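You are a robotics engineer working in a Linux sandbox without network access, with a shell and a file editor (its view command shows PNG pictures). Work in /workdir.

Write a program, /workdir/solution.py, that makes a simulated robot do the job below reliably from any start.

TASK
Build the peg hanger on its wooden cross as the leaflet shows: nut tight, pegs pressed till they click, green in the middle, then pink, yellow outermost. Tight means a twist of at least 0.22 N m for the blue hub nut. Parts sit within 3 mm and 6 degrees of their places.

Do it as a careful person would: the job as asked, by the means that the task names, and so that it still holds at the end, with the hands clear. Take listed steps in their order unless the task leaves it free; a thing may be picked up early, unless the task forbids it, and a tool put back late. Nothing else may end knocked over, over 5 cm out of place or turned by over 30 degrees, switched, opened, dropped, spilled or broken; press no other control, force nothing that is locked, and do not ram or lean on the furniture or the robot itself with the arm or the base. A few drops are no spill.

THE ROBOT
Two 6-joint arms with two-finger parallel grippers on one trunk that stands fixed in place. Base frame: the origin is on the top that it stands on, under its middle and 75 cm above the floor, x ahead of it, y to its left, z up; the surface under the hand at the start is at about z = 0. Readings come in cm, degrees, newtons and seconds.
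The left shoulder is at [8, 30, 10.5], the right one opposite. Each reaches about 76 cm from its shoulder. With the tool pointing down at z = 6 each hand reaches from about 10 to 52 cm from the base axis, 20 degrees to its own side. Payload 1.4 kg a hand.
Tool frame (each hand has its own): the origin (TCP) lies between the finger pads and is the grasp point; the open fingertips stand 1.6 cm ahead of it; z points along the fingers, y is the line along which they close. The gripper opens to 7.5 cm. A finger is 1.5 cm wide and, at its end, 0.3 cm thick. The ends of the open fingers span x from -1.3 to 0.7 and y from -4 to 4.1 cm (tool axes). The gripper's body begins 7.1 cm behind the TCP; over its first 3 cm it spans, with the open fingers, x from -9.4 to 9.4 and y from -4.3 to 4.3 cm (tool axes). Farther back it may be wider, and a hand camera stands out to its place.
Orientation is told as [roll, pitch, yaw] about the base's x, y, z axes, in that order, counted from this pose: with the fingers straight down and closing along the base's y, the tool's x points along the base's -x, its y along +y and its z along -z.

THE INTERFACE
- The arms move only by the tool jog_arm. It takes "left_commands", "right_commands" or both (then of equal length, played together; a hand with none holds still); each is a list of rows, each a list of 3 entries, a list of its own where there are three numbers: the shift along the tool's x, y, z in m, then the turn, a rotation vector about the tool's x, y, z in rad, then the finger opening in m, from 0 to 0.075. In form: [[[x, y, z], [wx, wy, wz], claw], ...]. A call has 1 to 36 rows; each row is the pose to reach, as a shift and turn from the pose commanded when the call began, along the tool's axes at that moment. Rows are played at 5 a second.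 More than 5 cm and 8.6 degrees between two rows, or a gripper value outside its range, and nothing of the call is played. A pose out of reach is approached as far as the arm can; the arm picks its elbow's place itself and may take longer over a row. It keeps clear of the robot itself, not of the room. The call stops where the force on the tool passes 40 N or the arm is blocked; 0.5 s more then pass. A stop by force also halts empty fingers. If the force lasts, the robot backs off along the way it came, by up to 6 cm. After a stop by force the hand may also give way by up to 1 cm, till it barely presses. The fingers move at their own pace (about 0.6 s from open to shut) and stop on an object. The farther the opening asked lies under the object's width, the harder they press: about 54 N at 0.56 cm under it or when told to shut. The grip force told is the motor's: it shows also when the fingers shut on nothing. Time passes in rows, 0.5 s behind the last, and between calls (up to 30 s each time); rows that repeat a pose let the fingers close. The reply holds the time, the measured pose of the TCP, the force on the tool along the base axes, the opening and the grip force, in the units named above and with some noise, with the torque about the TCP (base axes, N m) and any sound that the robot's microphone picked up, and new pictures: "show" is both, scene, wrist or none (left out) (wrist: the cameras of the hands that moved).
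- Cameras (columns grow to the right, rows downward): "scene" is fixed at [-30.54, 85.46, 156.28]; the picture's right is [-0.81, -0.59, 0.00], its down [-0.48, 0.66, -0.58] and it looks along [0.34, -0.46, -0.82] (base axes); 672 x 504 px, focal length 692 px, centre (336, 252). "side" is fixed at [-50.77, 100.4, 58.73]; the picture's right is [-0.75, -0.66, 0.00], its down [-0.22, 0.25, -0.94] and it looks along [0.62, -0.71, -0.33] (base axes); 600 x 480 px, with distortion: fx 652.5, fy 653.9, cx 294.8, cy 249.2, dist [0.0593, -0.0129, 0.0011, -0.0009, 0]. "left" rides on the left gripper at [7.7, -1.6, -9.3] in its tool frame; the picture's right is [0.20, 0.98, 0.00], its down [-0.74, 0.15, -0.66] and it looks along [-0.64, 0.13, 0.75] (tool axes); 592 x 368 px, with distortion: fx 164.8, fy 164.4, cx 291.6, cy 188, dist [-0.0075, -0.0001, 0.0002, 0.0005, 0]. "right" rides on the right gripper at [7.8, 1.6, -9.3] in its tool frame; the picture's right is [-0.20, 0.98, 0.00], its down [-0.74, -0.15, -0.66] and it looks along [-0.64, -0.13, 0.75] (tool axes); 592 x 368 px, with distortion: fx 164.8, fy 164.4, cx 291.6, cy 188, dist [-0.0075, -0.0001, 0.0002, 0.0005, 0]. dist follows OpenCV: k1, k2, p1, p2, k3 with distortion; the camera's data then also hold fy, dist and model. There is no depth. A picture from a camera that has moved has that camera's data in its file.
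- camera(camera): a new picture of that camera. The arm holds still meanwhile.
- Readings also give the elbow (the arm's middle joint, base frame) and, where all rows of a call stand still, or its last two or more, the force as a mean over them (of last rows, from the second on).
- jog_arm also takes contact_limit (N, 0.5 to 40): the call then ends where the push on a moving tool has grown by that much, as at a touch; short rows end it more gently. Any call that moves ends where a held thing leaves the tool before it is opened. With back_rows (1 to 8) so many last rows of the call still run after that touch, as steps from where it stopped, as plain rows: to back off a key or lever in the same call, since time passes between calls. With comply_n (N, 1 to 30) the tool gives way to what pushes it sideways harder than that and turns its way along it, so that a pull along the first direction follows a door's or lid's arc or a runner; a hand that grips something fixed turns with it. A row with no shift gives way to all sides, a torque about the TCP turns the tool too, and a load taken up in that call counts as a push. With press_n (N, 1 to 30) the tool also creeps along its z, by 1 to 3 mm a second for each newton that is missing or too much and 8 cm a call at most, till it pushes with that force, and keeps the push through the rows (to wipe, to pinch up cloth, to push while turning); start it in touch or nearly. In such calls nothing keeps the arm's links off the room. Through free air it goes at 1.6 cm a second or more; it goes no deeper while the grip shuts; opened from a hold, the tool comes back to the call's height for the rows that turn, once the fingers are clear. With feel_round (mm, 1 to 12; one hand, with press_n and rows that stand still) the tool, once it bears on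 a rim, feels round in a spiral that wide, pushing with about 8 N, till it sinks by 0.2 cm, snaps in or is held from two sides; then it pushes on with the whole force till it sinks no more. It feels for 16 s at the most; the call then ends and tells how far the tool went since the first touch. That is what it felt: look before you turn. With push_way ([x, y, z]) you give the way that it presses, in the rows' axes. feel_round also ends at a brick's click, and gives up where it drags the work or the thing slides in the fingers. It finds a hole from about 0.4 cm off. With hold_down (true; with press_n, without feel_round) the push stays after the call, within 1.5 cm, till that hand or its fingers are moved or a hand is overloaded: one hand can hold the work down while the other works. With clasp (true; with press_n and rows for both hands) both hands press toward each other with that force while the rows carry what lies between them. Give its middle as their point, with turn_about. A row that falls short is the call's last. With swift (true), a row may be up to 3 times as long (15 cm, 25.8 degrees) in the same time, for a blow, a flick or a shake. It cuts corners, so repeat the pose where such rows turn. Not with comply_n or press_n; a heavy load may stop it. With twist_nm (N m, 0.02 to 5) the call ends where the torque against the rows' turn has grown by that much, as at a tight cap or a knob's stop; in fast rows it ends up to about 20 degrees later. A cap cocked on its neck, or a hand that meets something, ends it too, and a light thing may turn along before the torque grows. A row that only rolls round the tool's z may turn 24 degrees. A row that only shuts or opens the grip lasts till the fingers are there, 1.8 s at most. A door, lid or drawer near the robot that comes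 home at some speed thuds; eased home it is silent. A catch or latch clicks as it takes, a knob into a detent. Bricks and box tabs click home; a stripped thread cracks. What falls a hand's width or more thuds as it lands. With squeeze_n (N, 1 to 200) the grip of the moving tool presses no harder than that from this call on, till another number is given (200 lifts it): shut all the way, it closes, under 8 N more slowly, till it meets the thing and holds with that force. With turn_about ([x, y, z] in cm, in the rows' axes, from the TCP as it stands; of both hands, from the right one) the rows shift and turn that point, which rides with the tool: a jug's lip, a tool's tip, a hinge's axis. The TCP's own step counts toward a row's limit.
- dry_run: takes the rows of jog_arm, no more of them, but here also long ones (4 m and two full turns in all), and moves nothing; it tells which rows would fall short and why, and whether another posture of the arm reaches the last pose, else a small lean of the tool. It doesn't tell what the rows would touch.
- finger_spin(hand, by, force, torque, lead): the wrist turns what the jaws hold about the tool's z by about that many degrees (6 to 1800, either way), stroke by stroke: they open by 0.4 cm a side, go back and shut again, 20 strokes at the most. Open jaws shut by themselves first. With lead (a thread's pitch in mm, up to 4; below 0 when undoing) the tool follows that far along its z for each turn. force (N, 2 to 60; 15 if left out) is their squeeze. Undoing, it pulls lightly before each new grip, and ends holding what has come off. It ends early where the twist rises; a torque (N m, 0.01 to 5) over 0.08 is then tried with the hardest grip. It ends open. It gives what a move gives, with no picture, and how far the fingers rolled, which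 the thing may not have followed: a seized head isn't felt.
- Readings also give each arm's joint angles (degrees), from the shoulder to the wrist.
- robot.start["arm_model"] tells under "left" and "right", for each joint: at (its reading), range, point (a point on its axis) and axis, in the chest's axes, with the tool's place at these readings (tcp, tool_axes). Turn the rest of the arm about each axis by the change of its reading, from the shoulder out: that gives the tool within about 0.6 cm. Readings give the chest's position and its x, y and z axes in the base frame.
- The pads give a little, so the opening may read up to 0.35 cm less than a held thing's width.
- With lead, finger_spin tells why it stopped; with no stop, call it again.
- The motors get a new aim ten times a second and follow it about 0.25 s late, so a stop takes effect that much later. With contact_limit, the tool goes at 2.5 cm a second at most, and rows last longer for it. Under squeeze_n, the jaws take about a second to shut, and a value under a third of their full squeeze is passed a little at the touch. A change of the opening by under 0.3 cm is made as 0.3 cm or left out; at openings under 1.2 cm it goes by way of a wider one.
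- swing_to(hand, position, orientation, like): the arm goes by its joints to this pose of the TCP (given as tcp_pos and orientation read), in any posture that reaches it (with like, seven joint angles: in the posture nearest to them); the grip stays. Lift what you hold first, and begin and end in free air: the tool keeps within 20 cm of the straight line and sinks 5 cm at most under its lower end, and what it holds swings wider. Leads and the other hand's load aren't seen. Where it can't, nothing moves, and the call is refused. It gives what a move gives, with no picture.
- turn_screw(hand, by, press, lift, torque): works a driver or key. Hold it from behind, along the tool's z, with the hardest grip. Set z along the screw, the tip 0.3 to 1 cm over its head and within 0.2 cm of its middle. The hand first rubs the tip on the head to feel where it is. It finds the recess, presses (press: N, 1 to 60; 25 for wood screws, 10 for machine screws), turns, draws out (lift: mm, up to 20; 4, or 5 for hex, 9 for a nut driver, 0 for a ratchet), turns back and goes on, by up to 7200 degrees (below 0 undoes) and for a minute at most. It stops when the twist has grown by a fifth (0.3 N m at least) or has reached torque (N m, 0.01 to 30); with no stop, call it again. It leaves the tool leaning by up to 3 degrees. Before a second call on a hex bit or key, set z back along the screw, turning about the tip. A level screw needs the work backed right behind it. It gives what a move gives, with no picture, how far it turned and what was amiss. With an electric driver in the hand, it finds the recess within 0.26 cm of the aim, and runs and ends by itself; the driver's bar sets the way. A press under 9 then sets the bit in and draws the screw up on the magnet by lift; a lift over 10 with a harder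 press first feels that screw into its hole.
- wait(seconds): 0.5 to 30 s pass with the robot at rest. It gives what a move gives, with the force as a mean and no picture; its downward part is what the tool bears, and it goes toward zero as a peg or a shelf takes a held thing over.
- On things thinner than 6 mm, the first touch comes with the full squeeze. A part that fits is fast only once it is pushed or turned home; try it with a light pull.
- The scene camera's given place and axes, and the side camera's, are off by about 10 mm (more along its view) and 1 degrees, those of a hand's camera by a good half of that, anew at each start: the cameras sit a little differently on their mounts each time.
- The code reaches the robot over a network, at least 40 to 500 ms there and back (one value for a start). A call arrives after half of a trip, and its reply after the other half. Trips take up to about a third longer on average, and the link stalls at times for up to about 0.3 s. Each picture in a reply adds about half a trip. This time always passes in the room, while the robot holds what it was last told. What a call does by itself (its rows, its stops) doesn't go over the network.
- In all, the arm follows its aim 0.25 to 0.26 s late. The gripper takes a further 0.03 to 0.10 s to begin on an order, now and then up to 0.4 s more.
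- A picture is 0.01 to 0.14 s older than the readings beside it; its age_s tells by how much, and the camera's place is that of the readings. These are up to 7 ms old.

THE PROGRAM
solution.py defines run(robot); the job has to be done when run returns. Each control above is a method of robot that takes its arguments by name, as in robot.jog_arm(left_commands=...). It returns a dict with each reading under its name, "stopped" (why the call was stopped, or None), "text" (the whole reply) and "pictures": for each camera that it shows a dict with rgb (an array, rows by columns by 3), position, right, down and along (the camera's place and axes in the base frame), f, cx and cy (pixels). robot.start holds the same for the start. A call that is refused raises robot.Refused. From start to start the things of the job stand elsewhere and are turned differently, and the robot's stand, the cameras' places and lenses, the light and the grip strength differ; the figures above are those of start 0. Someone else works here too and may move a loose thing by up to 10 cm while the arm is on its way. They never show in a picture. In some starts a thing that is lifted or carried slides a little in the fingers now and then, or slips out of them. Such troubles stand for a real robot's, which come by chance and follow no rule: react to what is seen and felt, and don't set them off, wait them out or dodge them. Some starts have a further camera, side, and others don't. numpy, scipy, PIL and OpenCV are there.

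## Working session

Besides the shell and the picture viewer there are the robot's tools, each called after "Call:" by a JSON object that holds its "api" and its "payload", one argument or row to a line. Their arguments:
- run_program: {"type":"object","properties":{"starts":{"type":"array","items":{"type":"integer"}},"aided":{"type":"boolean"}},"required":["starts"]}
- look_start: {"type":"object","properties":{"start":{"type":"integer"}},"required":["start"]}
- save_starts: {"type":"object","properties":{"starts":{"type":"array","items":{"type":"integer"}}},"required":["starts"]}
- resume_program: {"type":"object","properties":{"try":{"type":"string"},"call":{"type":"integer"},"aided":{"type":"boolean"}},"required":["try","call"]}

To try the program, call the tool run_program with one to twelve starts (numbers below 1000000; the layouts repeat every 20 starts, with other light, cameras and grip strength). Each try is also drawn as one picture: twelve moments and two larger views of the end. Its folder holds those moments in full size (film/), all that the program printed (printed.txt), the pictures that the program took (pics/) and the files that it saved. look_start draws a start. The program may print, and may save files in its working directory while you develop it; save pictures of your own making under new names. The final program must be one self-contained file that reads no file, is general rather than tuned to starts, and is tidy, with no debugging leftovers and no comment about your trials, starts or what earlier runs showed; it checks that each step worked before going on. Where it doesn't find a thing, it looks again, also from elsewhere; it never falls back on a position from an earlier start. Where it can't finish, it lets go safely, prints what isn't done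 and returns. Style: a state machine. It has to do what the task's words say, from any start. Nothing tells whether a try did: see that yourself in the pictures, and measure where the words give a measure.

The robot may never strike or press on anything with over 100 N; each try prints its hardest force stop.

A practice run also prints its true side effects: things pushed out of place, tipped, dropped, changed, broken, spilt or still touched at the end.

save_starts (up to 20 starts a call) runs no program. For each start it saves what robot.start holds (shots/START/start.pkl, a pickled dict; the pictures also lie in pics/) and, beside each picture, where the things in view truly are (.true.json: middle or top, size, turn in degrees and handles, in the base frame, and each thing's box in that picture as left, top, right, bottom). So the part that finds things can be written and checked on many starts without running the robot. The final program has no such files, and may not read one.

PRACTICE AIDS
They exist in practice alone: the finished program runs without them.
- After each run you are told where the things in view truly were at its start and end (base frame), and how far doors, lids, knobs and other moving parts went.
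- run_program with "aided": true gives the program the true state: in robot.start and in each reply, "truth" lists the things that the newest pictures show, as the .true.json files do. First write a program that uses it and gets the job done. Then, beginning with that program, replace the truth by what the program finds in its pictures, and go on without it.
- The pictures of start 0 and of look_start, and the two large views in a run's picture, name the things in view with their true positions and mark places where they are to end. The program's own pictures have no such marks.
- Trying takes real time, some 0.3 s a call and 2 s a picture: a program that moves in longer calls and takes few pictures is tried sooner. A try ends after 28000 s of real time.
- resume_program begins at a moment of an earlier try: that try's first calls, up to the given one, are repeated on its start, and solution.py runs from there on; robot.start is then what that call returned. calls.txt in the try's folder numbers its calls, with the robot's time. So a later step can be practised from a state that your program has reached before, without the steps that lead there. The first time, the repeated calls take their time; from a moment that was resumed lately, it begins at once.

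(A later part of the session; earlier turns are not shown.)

```bash
cd /workdir && cat src/60_build.py
```

```text
# ---------------------------------------------------------------------------
# The state machine
# ---------------------------------------------------------------------------
State = enum.Enum('State', 'LOCATE SURVEY CHOOSE FETCH CARRY ALIGN PRESS SET_DOWN SCREW TIGHTEN RECOVER FINISH')

MAX_SETBACKS, MAX_STEPS = 30, 500
TWIST = 0.4  # N m, as read: the 0.22 that the nut needs, the joints' friction and a margin
NUT_HOME = HUB_TOP + BAR_TOP
# How far a part that has been measured may have moved by itself, loose or on the hanger.
LOOSE = spread(0.2, 2)
PLAY = {HUB_KIND: spread((0.08, 0.08, 0.01), 0.03), NUT_KIND: spread((0.08, 0.08, 0.1), 0.03),
        ARM_KIND: spread((0.08, 0.08, 0.03), (0.3, 0.2, 1.5)),
        **{kind: spread(0.15, 2) for kind in PEG_KINDS.values()}}
# Spots on the table, and once more those where the kit is laid out.
TABLE_SPOTS = np.array([(x, y, 1.5) for x in range(-18, 19, 6) for y in range(-42, 48, 5)]
                       + [(x, y, 1.5) for x in range(-15, 16, 5) for y in range(15, 46, 5)]
                       + [(x, y, 4.5) for x in range(-8, 9, 4) for y in range(-32, -17, 3)])
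# Offsets along and across a seat at which a part that didn't go on is tried again.
PECKS = [(0, 0), (0, 0), (0, 0.17), (0, -0.17), (0.17, 0), (-0.17, 0)]


class Builder:
    def __init__(self, robot):
        self.cell = Cell(robot)
        self.nut = next(seat for seat in self.cell.seats if seat.kind is NUT_KIND)
        self.located, self.plan, self.surveyed, self.setbacks = False, None, None, 0
        self.turned, self.twist, self.mishaps = 0, 0, 0

    def run(self):
        state = State.LOCATE
        for _ in range(MAX_STEPS):
            if state is State.FINISH or self.setbacks > MAX_SETBACKS:
                break
            try:
                state = getattr(self, state.name.lower())()
            except Trouble as trouble:
                print(f'{state.name}: {trouble}')
                self.setbacks += 1
                state = State.RECOVER
        self.finish()

    # --- finding things ----------------------------------------------------
    def locate(self):
        """Find the board, and calibrate both arms and their cameras on it."""
        cell = self.cell
        shots = cell.robot.start['pictures'] if not self.setbacks else cell.call(
            'jog_arm', show='both', **{f'{hand.side}_commands': [[[0] * 3, [0] * 3, OPEN / 100]] for hand in cell.hands})['pictures']
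        guesses = board_guesses([Picture(shots[camera]) for camera in ('left', 'right', 'scene')])
        for hand in cell.hands:
            hand.calibration = Calibration(inverse(guesses[self.setbacks // 2 % len(guesses)]) @ hand.shoulder, hand.joints())
        for hand in cell.hands:
            hand.find_mount()
        for hand, side in zip(cell.hands, (1, -1)):
            hand.opening = PEG_THICKNESS
            for roll in (0, 40, -40):
                hand.view(np.array([0, 9.0 * side, 8]), 8, roll, room=4)
                if hand.find_mount() and hand.look(lost=True).located:
                    break
            else:
                raise Trouble(f'the {hand.side} hand does not see the board')
            hand.opening = OPEN
            if side > 0:
                hand.view(np.array([-4.0, 22, 2]), 16)
                hand.look()
        self.located = True
        return State.SURVEY

    def survey(self):
        """Look the table over: measure the known parts anew and seek those that are missing."""
        cell, pictures, taken = self.cell, [], []
        kinds = dict.fromkeys(seat.kind for seat in cell.seats)
        for _ in range(4):
            if any(cell.missing(kind) for kind in kinds):
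                pictures = pictures[-8:] + cell.look_around(TABLE_SPOTS, 5 if taken else 8, taken)
            else:
                spots = [apply(part.place, part.kind.core[::4]) for part in cell.parts[1:] if part not in cell.loose()]
                pictures += cell.look_around(np.vstack(spots or [TABLE_SPOTS]), 4, taken)
            if len(pictures) < 2:
                continue
            for part in cell.lying():
                self.confirm(part, pictures)
            for kind in kinds:
                if cell.missing(kind):
                    for place in find_parts(kind, cell.missing(kind), pictures, cell.bodies()):
                        cell.add(Part(kind, place))
            if not any(cell.missing(kind) for kind in kinds):
                break
        self.surveyed = self.progress()
        return State.CHOOSE

    def confirm(self, part, pictures):
        """Measure a known part; forget it if it is gone, and free its seat if it is off that."""
        cell = self.cell
        seat = next((seat for seat in cell.seats if seat.part is part), None)
        fit = cell.measure(part, pictures, LOOSE if part in cell.loose() else PLAY[part.kind], (12, 6, 3, 2))
        free_arm = seat is not None and seat.kind is ARM_KIND and self.nut.part is None
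        if part is cell.hub or fit.count < 30 or any(child.parent is seat and child.part for child in cell.seats):
            return
        if seat is None or free_arm:
            gone = fit.support < (0.45 if len(pictures) > 2 else 0.3) or free_arm and not sits(part.place, seat)
        else:
            gone = fit.support < 0.25 and seat.kind is not ARM_KIND
        if gone:
            cell.forget(part)

    def progress(self):
        return sum(seat.part is not None for seat in self.cell.seats), self.twist >= TWIST

    def choose(self):
        """Go on with the leaflet's next step; all is looked over before the nut, after it and at the end."""
        cell = self.cell
        if self.nut.part is None:
            self.turned, self.twist = 0, 0
        elif self.twist < TWIST:
            return State.SCREW
        seat = next((seat for seat in cell.seats if seat.part is None), None)
        if (seat is None or seat.kind in (NUT_KIND, PEG_KINDS[GREEN])) and self.surveyed != self.progress():
            return State.SURVEY
        if seat is None:
            return State.FINISH
        if not cell.loose(seat.kind):
            self.setbacks += 8
            raise Trouble(f'no {seat.kind.name} is to be seen')
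        self.plan = next_plan(cell, seat)
        return State.FETCH

    # --- moving a part -----------------------------------------------------
    def fetch(self):
        """Hover over the part, make sure of its place, take it and lift it."""
        cell, plan = self.cell, self.plan
        hand, part = plan.hand, plan.part
        take, hand.opening = part.place @ plan.grasp, plan.opening
        if hand.apart(hand.joints_at(take[None]), hand.opening)[0] < 1:
            cell.other(hand).rest()
        hand.travel(hand.raised(take, headroom(part, take) + 2), [hand])
        picture, known = hand.look(), part.place
        fit = best_likeness(part.kind, [picture], cell.bodies(part), known, trust=0.25)
        if fit.support < 0.55 or fit.hits < 25:
            cell.forget(part)
            raise Trouble(f'the {part.kind.name} is no longer where it was')
        part.place = nearest_alike(part.kind, fit.place, known)
        if max(np.divide(gap(part.place, known), (0.6, 8))) > 1:
            self.setbacks += 0.5
            return State.CHOOSE
        for other in cell.loose():
            if other is not part and gap(other.place, known)[0] < 14:
                self.confirm(other, [picture])
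                if other not in cell.parts:
                    raise Trouble(f'a {other.kind.name} nearby has moved')
        take = part.place @ plan.grasp
        if hand.settle(hand.raised(take, headroom(part, take) + 0.8), 0.25) > 0.5:
            raise Trouble(f'the fingers do not get over the {part.kind.name}')
        hand.glide(take, 0.6, [hand])
        if not cell.measure(part, [hand.look()], spread(0.12, 1.2)).good:
            raise Trouble(f'the {part.kind.name} is not between the fingers')
        take = part.place @ plan.grasp
        if hand.settle(take, 0.17) > 0.5:
            raise Trouble(f'the fingers do not get down to the {part.kind.name}')
        slide = to_twist(inverse(hand.tool()) @ take)
        hand.fingers(SHUT)
        if not hand.holds(plan.width):
            raise Trouble(f'the fingers did not shut squarely on the {part.kind.name}')
        hand.part, hand.grip = part, from_twist(slide * (1, 0, 1, 0, 1, 0)) @ inverse(plan.grasp)
        self.mishaps = 0
        hand.glide(hand.raised(take, 1.6), 0.6)
        hand.glide(hand.raised(take, 3.5))
        return State.CARRY if plan.seat else State.SET_DOWN

    def bring(self):
        """Take the held part to above where it is to go, and the other hand to where it sees that."""
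        plan = self.plan
        hand, put = plan.hand, plan.end @ inverse(plan.hand.grip)
        hand.travel(hand.raised(put, plan.part.kind.entry + 3))
        self.cell.watch(hand, [put, hand.raised(put, 1.5)], plan.part.kind, plan.approach())

    def carry(self):
        """Bring the part over its seat, and see whether it can be set on as it sits in the fingers."""
        cell, plan = self.cell, self.plan
        hand = plan.hand
        self.bring()
        self.sight()
        self.plan = direct(cell, [hand], plan.part, plan.seat) or detour(cell, [hand], plan.part, plan.seat)
        if self.plan is None:
            self.plan = plan
            raise Trouble(f'the {plan.part.kind.name} can be neither set on nor laid down')
        self.plan.width = plan.width
        return State.ALIGN if self.plan.seat else State.SET_DOWN

    def sight(self):
        """Measure the held part and what it goes on; returns the part's pose in its seat's frame."""
        cell, plan = self.cell, self.plan
        if not plan.hand.holds(plan.width):
            raise Trouble(f'the {plan.part.kind.name} has slipped')
        pictures, parent = cell.look(), plan.seat.parent.part
        if not cell.gauge(plan.hand, pictures):
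            raise Trouble(f'the {plan.part.kind.name} is not seen in the fingers')
        cell.measure(parent, pictures, PLAY[parent.kind])
        plan.end = nearest_alike(plan.part.kind, plan.seat.place(), plan.end)
        return inverse(plan.end) @ plan.hand.held()

    def above(self, height):
        """The tool's pose that holds the part this high over its seat."""
        plan = self.plan
        peck = PECKS[plan.seat.failures % len(PECKS)]
        return plan.end @ pose((*peck, height)) @ inverse(plan.hand.grip)

    def align(self):
        """Come down to just above the pin, bolt or stud, till the part is seen to be in line with it."""
        cell, plan = self.cell, self.plan
        hand, low = plan.hand, plan.seat.kind.entry + 0.5
        if gap(hand.tool(), self.above(low))[1] > 30:
            self.bring()
        for height in (low + 1.2, low + 0.6):
            hand.glide(hand.raised(self.above(0), height), 0.8)
        for _ in range(4):
            hand.glide(self.above(low), 0.4, cell.hands)
            self.sight()
            shift, turn = hand.held()[:2, 3] - (self.above(0) @ hand.grip)[:2, 3], gap(hand.tool(), self.above(0))[1]
            if np.linalg.norm(shift) < 0.12 and turn < 1.5:
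                return State.PRESS
            if turn > 4:
                return State.CARRY
        return State.PRESS

    def press(self):
        """Lower the part onto its seat; press it home if it has gone on, else lift it for another try."""
        cell, plan = self.cell, self.plan
        hand, seat, kind, clicks = plan.hand, plan.seat, plan.seat.kind, cell.clicks
        snaps = kind in PEG_KINDS.values()

        def clicked():
            if snaps and cell.clicks > clicks:
                seat.part = plan.part
            return seat.part is not None

        hand.glide(self.above(-0.2), 0.3)
        hand.push(hand.held()[:3, 3], [min(kind.force, 9)])
        if not clicked():
            x, y, z = self.sight()[:3, 3]
            if snaps and (z < 0.5 or np.hypot(x, y) < 0.1):
                hand.push(hand.held()[:3, 3], [15, 20, 25, 30], clicked)
            elif not snaps and sits(hand.held(), seat):
                seat.part = plan.part
        if not clicked():
            seat.failures += 1
            self.setbacks += 0.3
            hand.glide(hand.raised(self.above(0), kind.entry + 1.5), 0.6)
            return State.CARRY
        if kind is ARM_KIND:
            hand.glide(turned(hand.tool(), plan.end[:3, 3], EZ, -2))
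        self.let_go(hand, seat.place() if kind is NUT_KIND else plan.end)
        self.confirm(plan.part, cell.look())
        return State.CHOOSE if seat.part else State.SURVEY

    def let_go(self, hand, place):
        """Open the fingers a little, leaving the part at `place`, and rise clear of it."""
        part, tool = hand.part, hand.tool()
        part.place = place
        hand.fingers(min(hand.reading('width') + 1.1, OPEN))
        hand.part = None
        hand.glide(hand.raised(tool, 1.5), 0.8)
        hand.glide(hand.raised(tool, max(headroom(part, tool) + 1.5, 3)), show=self.cell.hands)

    def set_down(self):
        """Lay the held part on the mat; one that is let go leaning is sought again."""
        cell, plan = self.cell, self.plan
        hand, part = plan.hand, plan.part
        self.bring()
        for height in (1.2, -0.1):
            if not hand.holds(plan.width):
                raise Trouble(f'the {part.kind.name} has slipped')
            cell.gauge(hand, cell.look())
            hand.glide(hand.raised(plan.end @ inverse(hand.grip), height), 0.4, cell.hands if height > 0 else ())
        self.let_go(hand, plan.end)
        self.setbacks += 0.3
        if plan.end[2, 2] > 0.99 and cell.measure(part, cell.look(), LOOSE).good:
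            return State.CHOOSE
        cell.forget(part)
        return State.SURVEY

    # --- the nut -----------------------------------------------------------
    def stroke(self):
        """The hand and the tool poses of the longest clockwise stroke about the hub's bolt."""
        axis = pose((*self.cell.hub.place[:2, 3], self.nut.part.place[2, 3]))
        yaws, strokes = axis @ np.array([pose(turn=rot(EZ, -yaw)) for yaw in range(0, 720, 7)]), []
        for hand, tilt in itertools.product(self.cell.hands, (0, -8, -15, -22)):
            tools = yaws @ pinch((0, 0, 1.45), 0, tilt, SHALLOW)
            joints = hand.joints_at(tools)
            runs, _ = ndimage.label((leeway(joints) > 3) & (np.abs(np.diff(joints[:, 5], prepend=0)) < 20))
            run = runs == np.bincount(runs, runs > 0).argmax()
            length = run.sum() * runs.any()
            strokes.append((length + tilt / 6 + 8 * (hand is self.plan.hand), hand, tools[run]))
        return max(strokes, key=lambda stroke: stroke[0])[1:]

    def grip_nut(self, hand, tools, squeeze):
        """Take the nut by its body, in the first of the poses of a stroke."""
        cell, nut = self.cell, self.nut.part
        hand.opening = NUT_WIDTH + 1.3
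        turn = ((heading(tools[0][:3, 1]) - heading(hand.tool()[:3, 1])) + 20) % 360 - 20
        back = np.array([turned(shifted(tools[0], 0.5 * EZ), nut.place[:3, 3], EZ, -a)
                         for a in np.linspace(turn, 0, 2 + int(turn / 18))])
        if max(np.divide(gap(hand.tool(), back[0]), (1.2, 4))) < 1 and leeway(hand.joints_at(back)).min() > 0:
            hand.play(hand.joints_at(np.concatenate([back[1:], back[-1:]])), swift=True)
        else:
            hand.travel(hand.raised(tools[0], 3.5))
            cell.watch(hand, [*tools[::4], tools[-1], tools[0]], NUT_KIND, [nut.place])
        hand.glide(tools[0], 0.8, cell.hands)
        pictures, height = cell.look(), nut.place[2, 3]
        cell.measure(cell.hub, pictures, PLAY[HUB_KIND])
        fit = cell.measure(nut, pictures, PLAY[NUT_KIND])
        if fit.count > 30 and not fit.good:
            raise Trouble('the nut is not seen on the bolt')
        tools = shifted(tools, (0, 0, nut.place[2, 3] - height))
        if gap(hand.tool(), tools[0])[0] > 0.25:
            hand.glide(tools[0])
        hand.fingers(SHUT, squeeze)
        if not hand.holds(NUT_WIDTH):
            raise Trouble('the fingers did not shut squarely on the nut')
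        return tools

    def screw(self):
        """One stroke of the nut with a light grip, which ends where the twist rises."""
        nut = self.nut.part
        hand, tools = self.stroke()
        tools = self.grip_nut(hand, tools, 14)
        lead = PITCH * 7 / 360 * np.arange(len(tools))
        engaged = nut.place[2, 3] < BOLT_TOP - NUT_KIND.entry - 0.15
        down = lead if engaged else lead + np.minimum(np.arange(len(tools)) / 6, 0.7)
        met = hand.play(hand.joints_at(np.array([shifted(t, -d * EZ) for t, d in zip(tools, down)])[1:]), twist_nm=0.12)
        turn = ((heading(tools[0][:3, 1]) - heading(hand.tool()[:3, 1])) + 20) % 360 - 20
        if not engaged:
            hand.glide(turned(shifted(tools[0], -PITCH * turn / 360 * EZ), nut.place[:3, 3], EZ, -turn))
        hand.fingers(NUT_WIDTH + 1.3)
        self.turned += turn
        nut.place = shifted(nut.place, -PITCH * turn / 360 * EZ)
        if nut.place[2, 3] < NUT_HOME + 0.2 and (met or self.turned > 2400):
            return State.TIGHTEN
        if met or self.turned > 3600:
            self.setbacks += 1
        return State.SCREW

    def tighten(self):
        """Turn the nut on in small steps with a hard grip till the twist is there."""
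        nut = self.nut.part
        hand, tools = self.stroke()
        tools = self.grip_nut(hand, tools[len(tools) // 4:], 200)

        def turn(degrees):
            tool = hand.tool()
            hand.jog([to_twist(inverse(tool) @ turned(tool, nut.place[:3, 3], EZ, degrees))] * 2)
            lever = (hand.tool()[:3, 3] - nut.place[:3, 3]) / 100
            return hand.reading('torque')[2] + np.cross(lever, hand.reading('contact_force'))[2]

        twists = [0, 0]
        for _ in range(min(len(tools) * 2, 40)):
            twists.append(turn(-1.5 if twists[-1] > TWIST else -2 if twists[-1] > 0.15 else -3.5))
            if min(twists[-3:]) >= TWIST or min(twists[-2:]) >= TWIST + 0.2:
                self.twist = twists[-1]
                break
        twist = twists[-1]
        for _ in range(12):
            if twist > 0.06:
                twist = turn(1.5)
        if self.twist:
            self.centre_hanger(hand, turn)
        tool = hand.tool()
        hand.fingers(NUT_WIDTH + 1.3)
        if not self.twist:
            self.setbacks += 1
            return State.TIGHTEN
        hand.glide(hand.raised(tool, 3.5))
        return State.CHOOSE

    def centre_hanger(self, hand, turn):
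        """The hub has play in the cross: turn the hanger back till its arms lie along the fins."""
        cell = self.cell
        arms = [seat for seat in cell.seats if seat.kind is ARM_KIND]
        for _ in range(3):
            pictures = cell.look()
            seen = [seat for seat in arms if cell.measure(seat.part, pictures, PLAY[ARM_KIND], (14, 7, 3, 2)).good]
            askew = np.mean([heading((inverse(seat.local) @ seat.part.place)[:3, 0]) for seat in seen] or 0)
            if askew > -0.7 or turn(min(-askew, 1.3)) < -0.12:
                break

    # --- setbacks and the end ----------------------------------------------
    def recover(self):
        """Get clear of the work; lay down a part that is still held, else look the table over."""
        cell, plan = self.cell, self.plan
        if not self.located:
            return State.LOCATE
        for hand in cell.hands:
            if hand.part and any(seat.part is hand.part for seat in cell.seats):
                self.let_go(hand, plan.end)
            elif hand.part and hand.reading('width') > 0.5:
                return self.recover_with_part(hand)
            elif hand.part:
                cell.forget(hand.part)
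            elif plan and plan.hand is hand:
                hand.shunned.append(plan.part.place @ plan.grasp)
        for hand in cell.hands:
            if hand.reading('width') > 0.5 and hand.opening == SHUT:
                hand.fingers(min(hand.reading('width') + 1.1, OPEN))
            if hand.clearance(hand.joints()[None], cell.obstacles(), hand.reading('width'))[0] < 1.5:
                hand.glide(hand.raised(hand.tool(), 4), 0.8)
        return State.SURVEY

    def recover_with_part(self, hand):
        """Lay the part on the mat; failing that where it was taken, and at last on whatever is below."""
        cell, part = self.cell, hand.part
        self.mishaps += 1
        if self.mishaps > 4:
            with contextlib.suppress(Trouble):
                hand.glide(shifted(hand.tool(), (MAT_TOP - hand.held()[2, 3]) * EZ), 0.5, contact_limit=10)
            self.let_go(hand, hand.held())
            cell.forget(part)
            return State.SURVEY
        hand.shunned.append(self.plan.end @ inverse(hand.grip))
        if hand.clearance(hand.joints()[None], cell.obstacles(), hand.reading('width'))[0] < 1.5:
            hand.glide(hand.raised(hand.tool(), 2.5), 0.8)
        back = Plan(0, hand, part, None, inverse(hand.grip), hand.reading('width'), OPEN, part.place)
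        seat = next(seat for seat in cell.seats if seat.part is None)
        self.plan = self.mishaps < 3 and detour(cell, [hand], part, seat) or back
        return State.SET_DOWN

    def finish(self):
        """Put down what is held, draw both hands back and tell what is not done."""
        cell = self.cell
        for _ in range(7 * self.located):
            try:
                if self.recover() is State.SET_DOWN:
                    self.set_down()
                for hand in cell.hands:
                    hand.rest()
                break
            except Trouble as trouble:
                print(f'FINISH: {trouble}')
        undone = [f'a {seat.kind.name} is not on' for seat in cell.seats if seat.part is None]
        undone += [f'a {seat.kind.name} is off its place' for seat in cell.seats
                   if seat.part is not None and seat is not self.nut and not sits(seat.part.place, seat)]
        undone += ['the nut is not tight'] if self.twist < TWIST else []
        print('Not done: ' + '; '.join(undone) if undone else 'The hanger is built.')


def run(robot):
    Builder(robot).run()
```

```bash
cd /workdir && cat src/30_vision.py src/35_find.py
```

```text
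# ---------------------------------------------------------------------------
# Vision: outlines of known shapes are matched to colour edges
# ---------------------------------------------------------------------------
# Per colour: mean and deviation of log(R/G), log(B/G) and log brightness.
COLOUR_MEAN = np.array([
    [0.23, -0.39, 4.72], [-0.06, 0.03, 4.38], [0.41, -0.46, 4.18], [-0.62, 0.50, 4.40],
    [0.04, -0.07, 5.00], [0.73, 0.21, 4.50], [0.26, -1.55, 4.45], [-0.72, -0.72, 4.05],
    [0.08, -0.10, 3.80]])
COLOUR_DEV = np.array([
    [0.05, 0.07, 0.30], [0.05, 0.05, 0.30], [0.08, 0.14, 0.50], [0.22, 0.12, 0.45],
    [0.04, 0.05, 0.38], [0.18, 0.14, 0.40], [0.08, 0.42, 0.40], [0.22, 0.22, 0.35],
    [0.06, 0.07, 0.33]])


def tint(rgb):
    log = np.log(rgb + 6.0)
    return np.stack([log[..., 0] - log[..., 1], log[..., 2] - log[..., 1],
                     np.log(rgb.mean(-1) + 6.0)], -1)


def sample(image, pixels):
    flat = pixels.reshape(-1, pixels.shape[-2], 2).astype(np.float32)
    out = cv2.remap(image, flat[..., 0], flat[..., 1], cv2.INTER_LINEAR, borderMode=cv2.BORDER_REPLICATE)
    return out.reshape(pixels.shape[:-1] + image.shape[2:])


def trace(bodies, origin, rays):
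    """Distance, colour and index of the body, a (shape, pose), that each ray meets first."""
    depth = np.full(len(rays), np.inf)
    colour, owner = np.full(len(rays), OTHER), np.full(len(rays), -1)
    for index, (shape, place) in enumerate(bodies):
        distance, solid = shape.cast(apply(inverse(place), origin), rays @ place[:3, :3])
        nearer = distance < depth
        depth[nearer], colour[nearer], owner[nearer] = distance[nearer], shape.colours[solid[nearer]], index
    return depth, colour, owner


class Picture:
    """An undistorted picture. `pose` is the camera's, in whatever frame the bodies are given."""

    def __init__(self, data, balance=None):
        self.focal = np.array([data['f'], data.get('fy', data['f'])])
        self.centre = np.array([data['cx'], data['cy']])
        rgb = np.asarray(data['rgb'], np.float32)
        self.size = np.array(rgb.shape[1::-1])
        if data.get('dist') is not None:
            k = np.array([[self.focal[0], 0, self.centre[0]], [0, self.focal[1], self.centre[1]], [0, 0, 1]])
            maps = cv2.initUndistortRectifyMap(k, np.asarray(data['dist'], float), None, k,
                                               rgb.shape[1::-1], cv2.CV_32FC1)
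            rgb = cv2.remap(rgb, *maps, cv2.INTER_CUBIC, borderMode=cv2.BORDER_REPLICATE).clip(0, 255)
        self.rgb = rgb
        axes = np.array([data['right'], data['down'], data['along']]).T
        self.told = pose(data['position'], Rotation.from_matrix(axes).as_matrix())
        self.pose, self.located, self.hands = self.told, False, []
        self.balance = np.zeros(3) if balance is None else balance

    def project(self, seen):
        """Pixels of points that are given in the camera's frame."""
        return seen[..., :2] / np.maximum(seen[..., 2:], 1e-3) * self.focal + self.centre

    def pixels(self, points):
        return self.project(apply(inverse(self.pose), points))

    def rays(self, pixels):
        flat = (pixels - self.centre) / self.focal
        return unit(np.concatenate([flat, np.ones_like(flat[..., :1])], -1)) @ self.pose[:3, :3].T

    def inside(self, pixels, margin=0):
        return ((pixels >= margin) & (pixels <= self.size - 1 - margin)).all(-1)

    def on_level(self, pixels, height):
        """Where the rays through these pixels meet a level plane."""
        rays, origin = self.rays(pixels), self.pose[:3, 3]
        return origin + rays * ((height - origin[2]) / np.minimum(rays[..., 2:], -1e-3))

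    def chances(self, rgb):
        """Chance of each colour class (the last: none of them) for these RGB values."""
        z = (tint(rgb)[..., None, :] - self.balance - COLOUR_MEAN) / COLOUR_DEV
        like = (1 + (z * z).sum(-1) / 8) ** -5.5 / COLOUR_DEV.prod(1) ** 0.5
        like = np.concatenate([like, np.full_like(like[..., :1], 0.02)], -1)
        return like / like.sum(-1, keepdims=True)

    def chance_map(self, step=1):
        """The same for every `step`-th pixel of the slightly smoothed picture."""
        rgb = cv2.GaussianBlur(self.rgb, None, 0.4 + 0.3 * step)[::step, ::step]
        return np.concatenate([self.chances(rows).astype(np.float32) for rows in np.array_split(rgb, 16)])

    def render(self, bodies, pixels):
        return trace(bodies, self.pose[:3, 3], self.rays(pixels))

    def marks(self, bodies, step):
        """A grid of pixels with the point, colour and body that the model shows at each."""
        pixels = np.stack(np.meshgrid(*(np.arange(step / 2, n, step) for n in self.size)), -1).reshape(-1, 2)
        depth, colour, owner = self.render(bodies, pixels)
        hit = owner >= 0
        return pixels[hit], self.pose[:3, 3] + self.rays(pixels[hit]) * depth[hit, None], colour[hit], owner[hit]

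    def rebalance(self, bodies):
        """Take the colour cast and exposure from where mat and table should show."""
        pixels, _, colour, _ = self.marks(bodies, 12)
        off = tint(sample(self.rgb, pixels)) - COLOUR_MEAN[np.minimum(colour, DARK)]
        casts = [np.median(off[colour == c], 0) for c in (MAT, TABLE) if (colour == c).sum() > 25]
        if casts:
            self.balance = np.clip(np.mean(casts, 0), (-0.15, -0.2, -0.6), (0.15, 0.2, 0.6))

    def outline(self, bodies, index, spacing):
        """Visible outline of one body: edge point numbers, pixels, outward normals, both colours."""
        shape, place = bodies[index]
        to_camera = inverse(self.pose) @ place
        facing = shape.normals @ inverse(to_camera)[:3, 3] > shape.offsets
        ids = np.flatnonzero(facing[shape.edges[:, 2]] != facing[shape.edges[:, 3]])
        seen = apply(to_camera, shape.points[ids])
        pixels = self.project(seen)
        keep = np.flatnonzero((seen[:, 2] > 1.5) & self.inside(pixels, 4))
        cells = np.c_[pixels[keep] // spacing, shape.edges[ids[keep], 4]].astype(int) @ [1, 1000, 1000000]
        keep = keep[np.unique(cells, return_index=True)[1]]
        ids, seen, pixels = ids[keep], seen[keep], pixels[keep]
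        along = self.project(seen + 0.01 * shape.tangents[ids] @ to_camera[:3, :3].T) - pixels
        normals = unit(np.c_[along[:, 1], -along[:, 0]] + 1e-12)
        behind = np.where(facing[shape.edges[ids, 2]], shape.edges[ids, 3], shape.edges[ids, 2])
        front = shape.edges[ids, 2] + shape.edges[ids, 3] - behind
        outward = (shape.normals[front] + shape.normals[behind]) @ to_camera[:3, :3].T
        grazing = unit(np.cross(seen, shape.tangents[ids] @ to_camera[:3, :3].T))
        grazing *= np.sign((grazing * outward).sum(1))[:, None]
        normals *= np.sign(((self.project(seen + 0.01 * grazing) - pixels) * normals).sum(1))[:, None]
        probes = pixels[:, None] + np.array([-2.0, -0.4, 0.4, 2.2])[:, None] * normals[:, None]
        depth, colour, owner = (a.reshape(-1, 4) for a in self.render(bodies, probes.reshape(-1, 2)))
        range_ = np.linalg.norm(seen, axis=1)
        own = shape.colours[shape.edges[ids, 4]]
        keep = ((owner[:, 1] == index) & (colour[:, 0] == own) & (colour[:, 1] == own)
                & (colour[:, 2] != own) & (colour[:, 3] == colour[:, 2]) & (depth[:, 2] > range_ - 0.6)
                & (depth[:, 1] > range_ - 2.0) & ((own != WHITE) | (colour[:, 2] != OTHER)))
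        return ids[keep], pixels[keep], normals[keep], own[keep], colour[keep, 2]

    def match(self, bodies, index, reach, spacing=4):
        """Seek each outline point's edge within `reach` pixels. Weight 0 marks a miss."""
        ids, pixels, normals, inner, outer = self.outline(bodies, index, spacing)
        count = len(ids)
        if not count:
            return ids, pixels, normals, np.zeros(0)
        half = int(np.ceil(reach * 2))
        steps = np.arange(-half - 5, half + 6) / 2
        line = pixels[:, None] + steps[:, None] * normals[:, None]
        side = normals[:, None, ::-1] * [1, -1]
        rgb = sum(sample(self.rgb, line + k * side) for k in (-1, 0, 1)) / 3
        rgb = ndimage.uniform_filter1d(rgb, 3, axis=1, mode='nearest'), rgb
        chance, rows = self.chances(rgb[0]), np.arange(count)
        is_inner = chance[rows, :, inner]
        is_outer = np.where((outer == OTHER)[:, None], 1 - is_inner, chance[rows, :, outer])
        before, after = slice(1, -9), slice(9, -1)
        score = (np.maximum(is_inner[:, before] - is_inner[:, after], 0)
                 * (0.25 + 0.75 * np.maximum(is_outer[:, after] - is_outer[:, before], 0)))
        jump = np.linalg.norm(rgb[0][:, 7:-3] - rgb[0][:, 3:-7], axis=2)
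        best = (score * np.sqrt(jump) * (1 - 0.4 * (steps[5:-5] / max(reach, 3)) ** 2)).argmax(1)
        window = rgb[1][rows[:, None], best[:, None] + np.arange(11)]
        contrast = np.linalg.norm(window[:, :2].mean(1) - window[:, -2:].mean(1), axis=1)
        light = (window + 12) ** 1.4
        a, b = light[:, :2].mean(1, keepdims=True), light[:, -2:].mean(1, keepdims=True)
        cover = ((light[:, 2:9] - b) * (a - b)).sum(2) / (((a - b) ** 2).sum(2) + 1)
        offset = steps[5 + best] + 0.5 * cover.clip(-0.15, 1.15).sum(1) - 1.75
        weight = np.where(score[rows, best] > 0.12, np.minimum(score[rows, best] * 2, 1), 0)
        return ids, pixels + offset[:, None] * normals, normals, weight * np.minimum(contrast / 20, 1)


class Fit:
    """Pose of a rigid group of bodies that best explains the pictures.

    views: (picture, the other bodies in it). The prior is `place`, known as well as `info`
    says about the axes of `frame`. The first `traced` bodies of the group are matched.
    """

    def __init__(self, views, group, place, info, frame=None, reaches=(8, 4, 2.5), traced=1,
                 spacing=3, start=None):
        frame = place if frame is None else frame
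        rest = inverse(frame) @ place
        x = np.zeros(6) if start is None else to_twist(inverse(frame) @ start @ inverse(rest))
        for reach in reaches:
            now, found = frame @ from_twist(x) @ rest, []
            for picture, others in views:
                bodies = [(shape, now @ local) for shape, local in group] + others
                parts = [picture.match(bodies, k, reach, spacing) for k in range(traced)]
                points = np.vstack([apply(rest @ group[k][1], group[k][0].points[part[0]])
                                    for k, part in enumerate(parts)])
                found.append((picture, points, *(np.concatenate([p[j] for p in parts]) for j in (1, 2, 3))))
            for scale in np.geomspace(max(reach / 2, 0.7), max(reach / 8, 0.45), 5):
                miss, slope, weight = (np.concatenate(a) for a in zip(*(self._misses(frame, x, *f) for f in found)))
                trust = weight / (1 + (miss / scale) ** 2) ** 1.5 / max(scale, 0.8) ** 2
                self.info = info + slope.T @ (slope * trust[:, None])
                x = x - np.linalg.solve(self.info, slope.T @ (trust * miss) + info @ x)
        self.place = from_twist(to_twist(frame @ from_twist(x) @ rest))
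        self.hits = int(((weight > 0.1) & (np.abs(miss) < 1.0)).sum())
        self.count, self.support = len(miss), self.hits / max(len(miss), 1)
        self.score = ((weight > 0.1) * np.exp(-(miss / 0.5) ** 2) - 0.3).sum()
        self.good = self.support > 0.5 and self.hits > 15

    @staticmethod
    def _misses(frame, x, picture, points, pixels, normals, weight):
        to_camera = inverse(picture.pose) @ frame
        turned = points @ from_twist(x)[:3, :3].T
        seen = apply(to_camera, turned + x[:3])
        scaled = normals * picture.focal / seen[:, 2:]
        pull = np.c_[scaled, -(scaled * seen[:, :2]).sum(1) / seen[:, 2]] @ to_camera[:3, :3]
        return ((picture.project(seen) - pixels) * normals).sum(1), np.hstack([pull, np.cross(turned, pull)]), weight
# ---------------------------------------------------------------------------
# Vision: finding things without a close guess
# ---------------------------------------------------------------------------
def board_guesses(pictures, count=4):
    """Likely poses of the board in the robot's frame, from the colours around its outline."""
    marks = [((x, y, MAT_TOP), MAT) for x in np.linspace(-11.5, 11.5, 7) for y in np.linspace(-34, 34, 18)
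             if abs(y) > 14 or abs(x) > 5]
    marks += [((x, y, 0), TABLE) for x in (-19, -15.5, 15.3) for y in np.linspace(-36, 36, 19)]
    marks += [((x, y, 0), TABLE) for x in np.linspace(-14, 6, 8) for y in (-42, -38, 38, 42)]
    marks += [((x, y, HUB_TOP), BLUE) for r in (1.5, 3.5) for x, y in arc(0, 0, r)]
    marks += [(apply(q, (r, 0, z)), WOOD) for q in QUARTERS for r in (6, 8.5, 11) for z in (3, 6.5)]
    points, colours = np.array([m[0] for m in marks], float), np.array([m[1] for m in marks])
    grid = np.array(list(itertools.product(np.arange(20, 48, 1.25), np.arange(-22, 28, 1.25))))
    maps = [cv2.GaussianBlur(p.chance_map(2), None, 1.5) for p in pictures]
    scored = []
    for yaw in np.arange(-30, 31, 3):
        world = points @ rot(EZ, yaw).T + np.c_[grid, 0 * grid[:, 0]][:, None]
        score = np.zeros(len(grid))
        for picture, chance in zip(pictures, maps):
            pixels = picture.pixels(world)
            shown = picture.inside(pixels, 1)
            cell = np.where(shown[..., None], pixels / 2, 0).astype(int)
            here = chance[cell[..., 1], cell[..., 0]]
            right = np.take_along_axis(here, colours[None, :, None], 2)[..., 0]
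            wrong = here[..., :WHITE].sum(2) - right
            score += (shown * (right - 1.5 * wrong)).sum(1)
        scored += [(s, x, y, yaw) for s, (x, y) in zip(score, grid)]
    guesses = []
    for _, x, y, yaw in sorted(scored, reverse=True)[:2000]:
        place = pose((x, y, 0), rot(EZ, yaw))
        if len(guesses) < count and all(max(np.divide(gap(place, g), (3, 7))) > 1 for g in guesses):
            guesses.append(place)
    return guesses


def colour_search(picture, others, place, info, seed):
    """Pose of the board near `place` whose colours agree best with the picture.

    `info` tells how well `place` is known, about the axes of the frame that it is given in.
    """
    random, doubt = np.random.default_rng(seed), np.linalg.inv(info)
    chance = picture.chance_map(2)
    pixels, _, _, _ = picture.marks(others, 2)
    chance[tuple((pixels[:, ::-1] / 2).astype(int).T)] = 0
    worth = 2 * chance - chance[..., :WHITE].sum(2, keepdims=True)
    to_camera, best = inverse(picture.pose), np.zeros((1, 6))
    for count, scale, blur in ((6000, 1.0, 5), (2500, 0.4, 4), (2000, 0.2, 2.5), (1500, 0.1, 1.5)):
        now = from_twist(best[0]) @ place
        _, points, colour, _ = picture.marks([(BOARD, now), (HUB, now), (ROOM, now)], 7)
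        chosen = np.concatenate([random.permutation(np.flatnonzero(colour == c))[:n]
                                 for c, n in ((TABLE, 100), (MAT, 150), (WOOD, 100), (BLUE, 50))])
        points = apply(inverse(from_twist(best[0])), points[chosen])
        twists = best[random.integers(len(best), size=count)] + scale * random.multivariate_normal(
            np.zeros(6), doubt, count)
        turns = to_camera[:3, :3] @ Rotation.from_rotvec(twists[:, 3:]).as_matrix()
        pixels = picture.project(points @ turns.transpose(0, 2, 1) + apply(to_camera, twists[:, None, :3]))
        shown = picture.inside(pixels, 1)
        cell = np.where(shown[..., None], pixels / 2, 0).astype(int)
        smooth = ndimage.gaussian_filter(worth, (blur, blur, 0))
        score = (shown * smooth[cell[..., 1], cell[..., 0], colour[chosen]]).sum(1)
        best = twists[np.argsort(((twists @ info) * twists).sum(1) - score)[:25]]
    return from_twist(best[0]) @ place


class Evidence:
    """Where one picture shows a colour that the known bodies don't account for."""
    STEP = 3

    def __init__(self, picture, bodies, colour):
        self.picture = picture
        grid = np.stack(np.meshgrid(*(np.arange(0.0, n, self.STEP) for n in picture.size)), -1)
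        depth, shown, _ = (a.reshape(grid.shape[:2]) for a in picture.render(bodies, grid.reshape(-1, 2)))
        self.depth = ndimage.median_filter(depth, 3)
        chance = picture.chance_map()
        self.worth = chance[..., colour] + chance[..., BLUE:DARK].sum(2) - 1
        rows, columns = (np.round(np.arange(n) / self.STEP).astype(int).clip(0, m - 1)
                         for n, m in zip(self.worth.shape, shown.shape))
        taken = ndimage.binary_dilation(np.isin(shown, (colour, DARK, OTHER)))[rows][:, columns]
        self.worth[taken] = np.minimum(self.worth[taken], 0)
        self.ground = self.depth[rows][:, columns]

    def seeds(self):
        """Rays that show the colour, and where they end on the known bodies."""
        rows, columns = np.nonzero(ndimage.binary_opening(self.worth > 0.5, np.ones((2, 2))) & (self.ground < 75))
        rays = self.picture.rays(np.c_[columns, rows])
        ends = self.picture.pose[:3, 3] + rays * self.ground[rows, columns, None]
        return rays[rays[:, 2] < -0.2], ends[rays[:, 2] < -0.2]

    def vote(self, points, worth):
        """The worth at each of these points; nothing where it is hidden or out of the picture."""
        pixels = self.picture.pixels(points)
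        shown = self.picture.inside(pixels, 2)
        pixels[~shown] = 0
        cell = np.round(pixels).astype(int)
        shown &= np.linalg.norm(points - self.picture.pose[:3, 3], axis=-1) < self.ground[cell[..., 1], cell[..., 0]] + 0.3
        return shown * sample(worth, pixels)

    def strike(self, points, radius):
        """Forget what shows within `radius` cm of these points."""
        mask = np.zeros(self.worth.shape, np.uint8)
        for x, y, z in apply(inverse(self.picture.pose), points):
            if z > 3:
                centre = self.picture.project(np.array([x, y, z]))
                cv2.circle(mask, np.round(centre).astype(int).tolist(), int(radius * self.picture.focal[0] / z + 1.5), 1, -1)
        self.worth[mask > 0] = np.minimum(self.worth[mask > 0], 0)


def part_guess(kind, evidence, random):
    """The pose of a part of this kind that covers the most of the colour left; None without any."""
    rays, ends = (np.vstack(a) for a in zip(*(e.seeds() for e in evidence)))
    if len(rays) < 20:
        return None
    core, rests, count = kind.core - kind.middle, np.array(kind.rests), 5000
    tilts = random.normal(size=(count, 3)) * random.choice((0.03, 0.15, 1.0), (count, 1)) * (1, 1, 0)
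    turns = (Rotation.from_rotvec(tilts) * Rotation.from_rotvec(random.uniform(-np.pi, np.pi, (count, 1)) * EZ)
             ).as_matrix() @ rests[random.integers(-4, len(rests), count).clip(0)]
    spokes, seeds = core @ turns.transpose(0, 2, 1), random.integers(len(rays), size=count)
    anchors = spokes[np.arange(count), random.integers(len(core), size=count)]
    heights = anchors[:, 2] - spokes[:, :, 2].min(1) + random.uniform(0.3, 1.6, count)
    middles = ends[seeds] + rays[seeds] * (heights / rays[seeds, 2])[:, None] - anchors
    for blur, scatter in ((2.5, 0.7), (1.8, 0.4), (1.2, 0.25), (0.8, 0.12), (0.8, 0)):
        points = core @ turns.transpose(0, 2, 1) + middles[:, None]
        score = sum(e.vote(points, cv2.GaussianBlur(e.worth, None, blur)).mean(1) for e in evidence)
        score += 0.3 * (turns[:, 2] @ kind.ups.T).max(1)
        order = np.argsort(-score)
        best = order[np.linalg.norm(middles[order] - middles[order[0]], axis=1) < 4][:25]
        chosen = np.r_[best, random.choice(best, 700)]
        noise = random.normal(size=(len(chosen), 6)) * scatter * (np.arange(len(chosen)) >= len(best))[:, None]
        middles, turns = middles[chosen] + noise[:, :3], Rotation.from_rotvec(noise[:, 3:] / 4).as_matrix() @ turns[chosen]
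    return pose(middles[0], turns[0]) @ pose(-kind.middle)


def fit_part(kind, pictures, bodies, place, info, frame=None, reaches=(8, 4, 2.5), start=None):
    """Fit one part, among other bodies, to pictures that are posed in the board's frame."""
    return Fit([(picture, bodies + picture.hands) for picture in pictures], [(kind.shape, pose())],
               place, info, frame, reaches, spacing=2, start=start)


def settled(kind, place, bodies):
    """The nearest pose in which a part rests on what lies under it."""
    own = kind.shape.points[::2]
    ceiling = apply(place, own)[:, 2] + 0.5
    up = place[:3, :3] @ kind.ups[(kind.ups @ place[2, :3]).argmax()]
    place = turned(place, apply(place, kind.middle), np.cross(up, EZ) + 1e-9, angle(up, EZ))
    for _ in range(3):
        points, middle = apply(place, own), apply(place, kind.middle)
        rays = unit(points - middle - 300 * EZ)
        floor = middle[2] + 300 + rays[:, 2] * trace(bodies, middle + 300 * EZ, rays)[0]
        floor = np.where(floor < ceiling, floor, floor.clip(max=MAT_TOP)).clip(0) + 0.05
        rises = np.c_[np.ones(len(own)), np.cross(points - middle, EZ)[:, :2]]
        x = optimize.linprog((1, 0, 0), -rises, points[:, 2] - floor, bounds=[(None, None)] + [(-0.2, 0.2)] * 2).x
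        place = pose(middle) @ from_twist(np.r_[0, 0, x, 0]) @ pose(-middle) @ place
    return place


def best_likeness(kind, pictures, bodies, place, trust=0.0):
    """The best fit among the poses in which a loose part looks much as it does at `place`.

    Poses at rest are preferred, and `place` itself by the share `trust`.
    """
    def fit(start, rests, reaches):
        start = settled(kind, start, bodies) if rests else start
        info = spread((0.5, 0.5, 0.05), (1, 1, 6)) if rests else spread(0.5, 6)
        new = fit_part(kind, pictures, bodies, start, info, pose(apply(start, kind.middle)), reaches)
        same = gap(nearest_alike(kind, new.place, place), place)[1] < 25
        new.merit = (new.score + 10) * (1 + 0.15 * rests + trust * same + 0.2 * min(new.place[2, 2], 0))
        return new

    fits = sorted((fit(place @ like, False, (5, 2.5)) for like in kind.likes), key=lambda f: -f.merit)
    fits = fits[:1] + [fit(f.place, True, (4, 2)) for f in fits[:4]]
    return max(fits, key=lambda f: f.merit)


def find_parts(kind, count, pictures, bodies):
    """Poses of up to `count` parts of this kind that the pictures show besides the known bodies."""
    evidence = [Evidence(picture, bodies + picture.hands, kind.colour) for picture in pictures]
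    random, found = np.random.default_rng(len(bodies)), []
    for _ in range(count + 4):
        guess = part_guess(kind, evidence, random) if len(found) < count else None
        if guess is None:
            break
        fit = best_likeness(kind, pictures, bodies + [(kind.shape, place) for place in found], guess)
        core = apply(fit.place, kind.core)[None]
        votes = sorted(e.vote(core, e.worth).mean() for e in evidence)
        real = fit.support > 0.55 and fit.hits > 30 and votes[-2] > 0.2
        if real:
            found.append(fit.place)
        for e in evidence:
            e.strike(apply(fit.place if real else guess, kind.core), 1.0 if real else 0.5)
    return found
```

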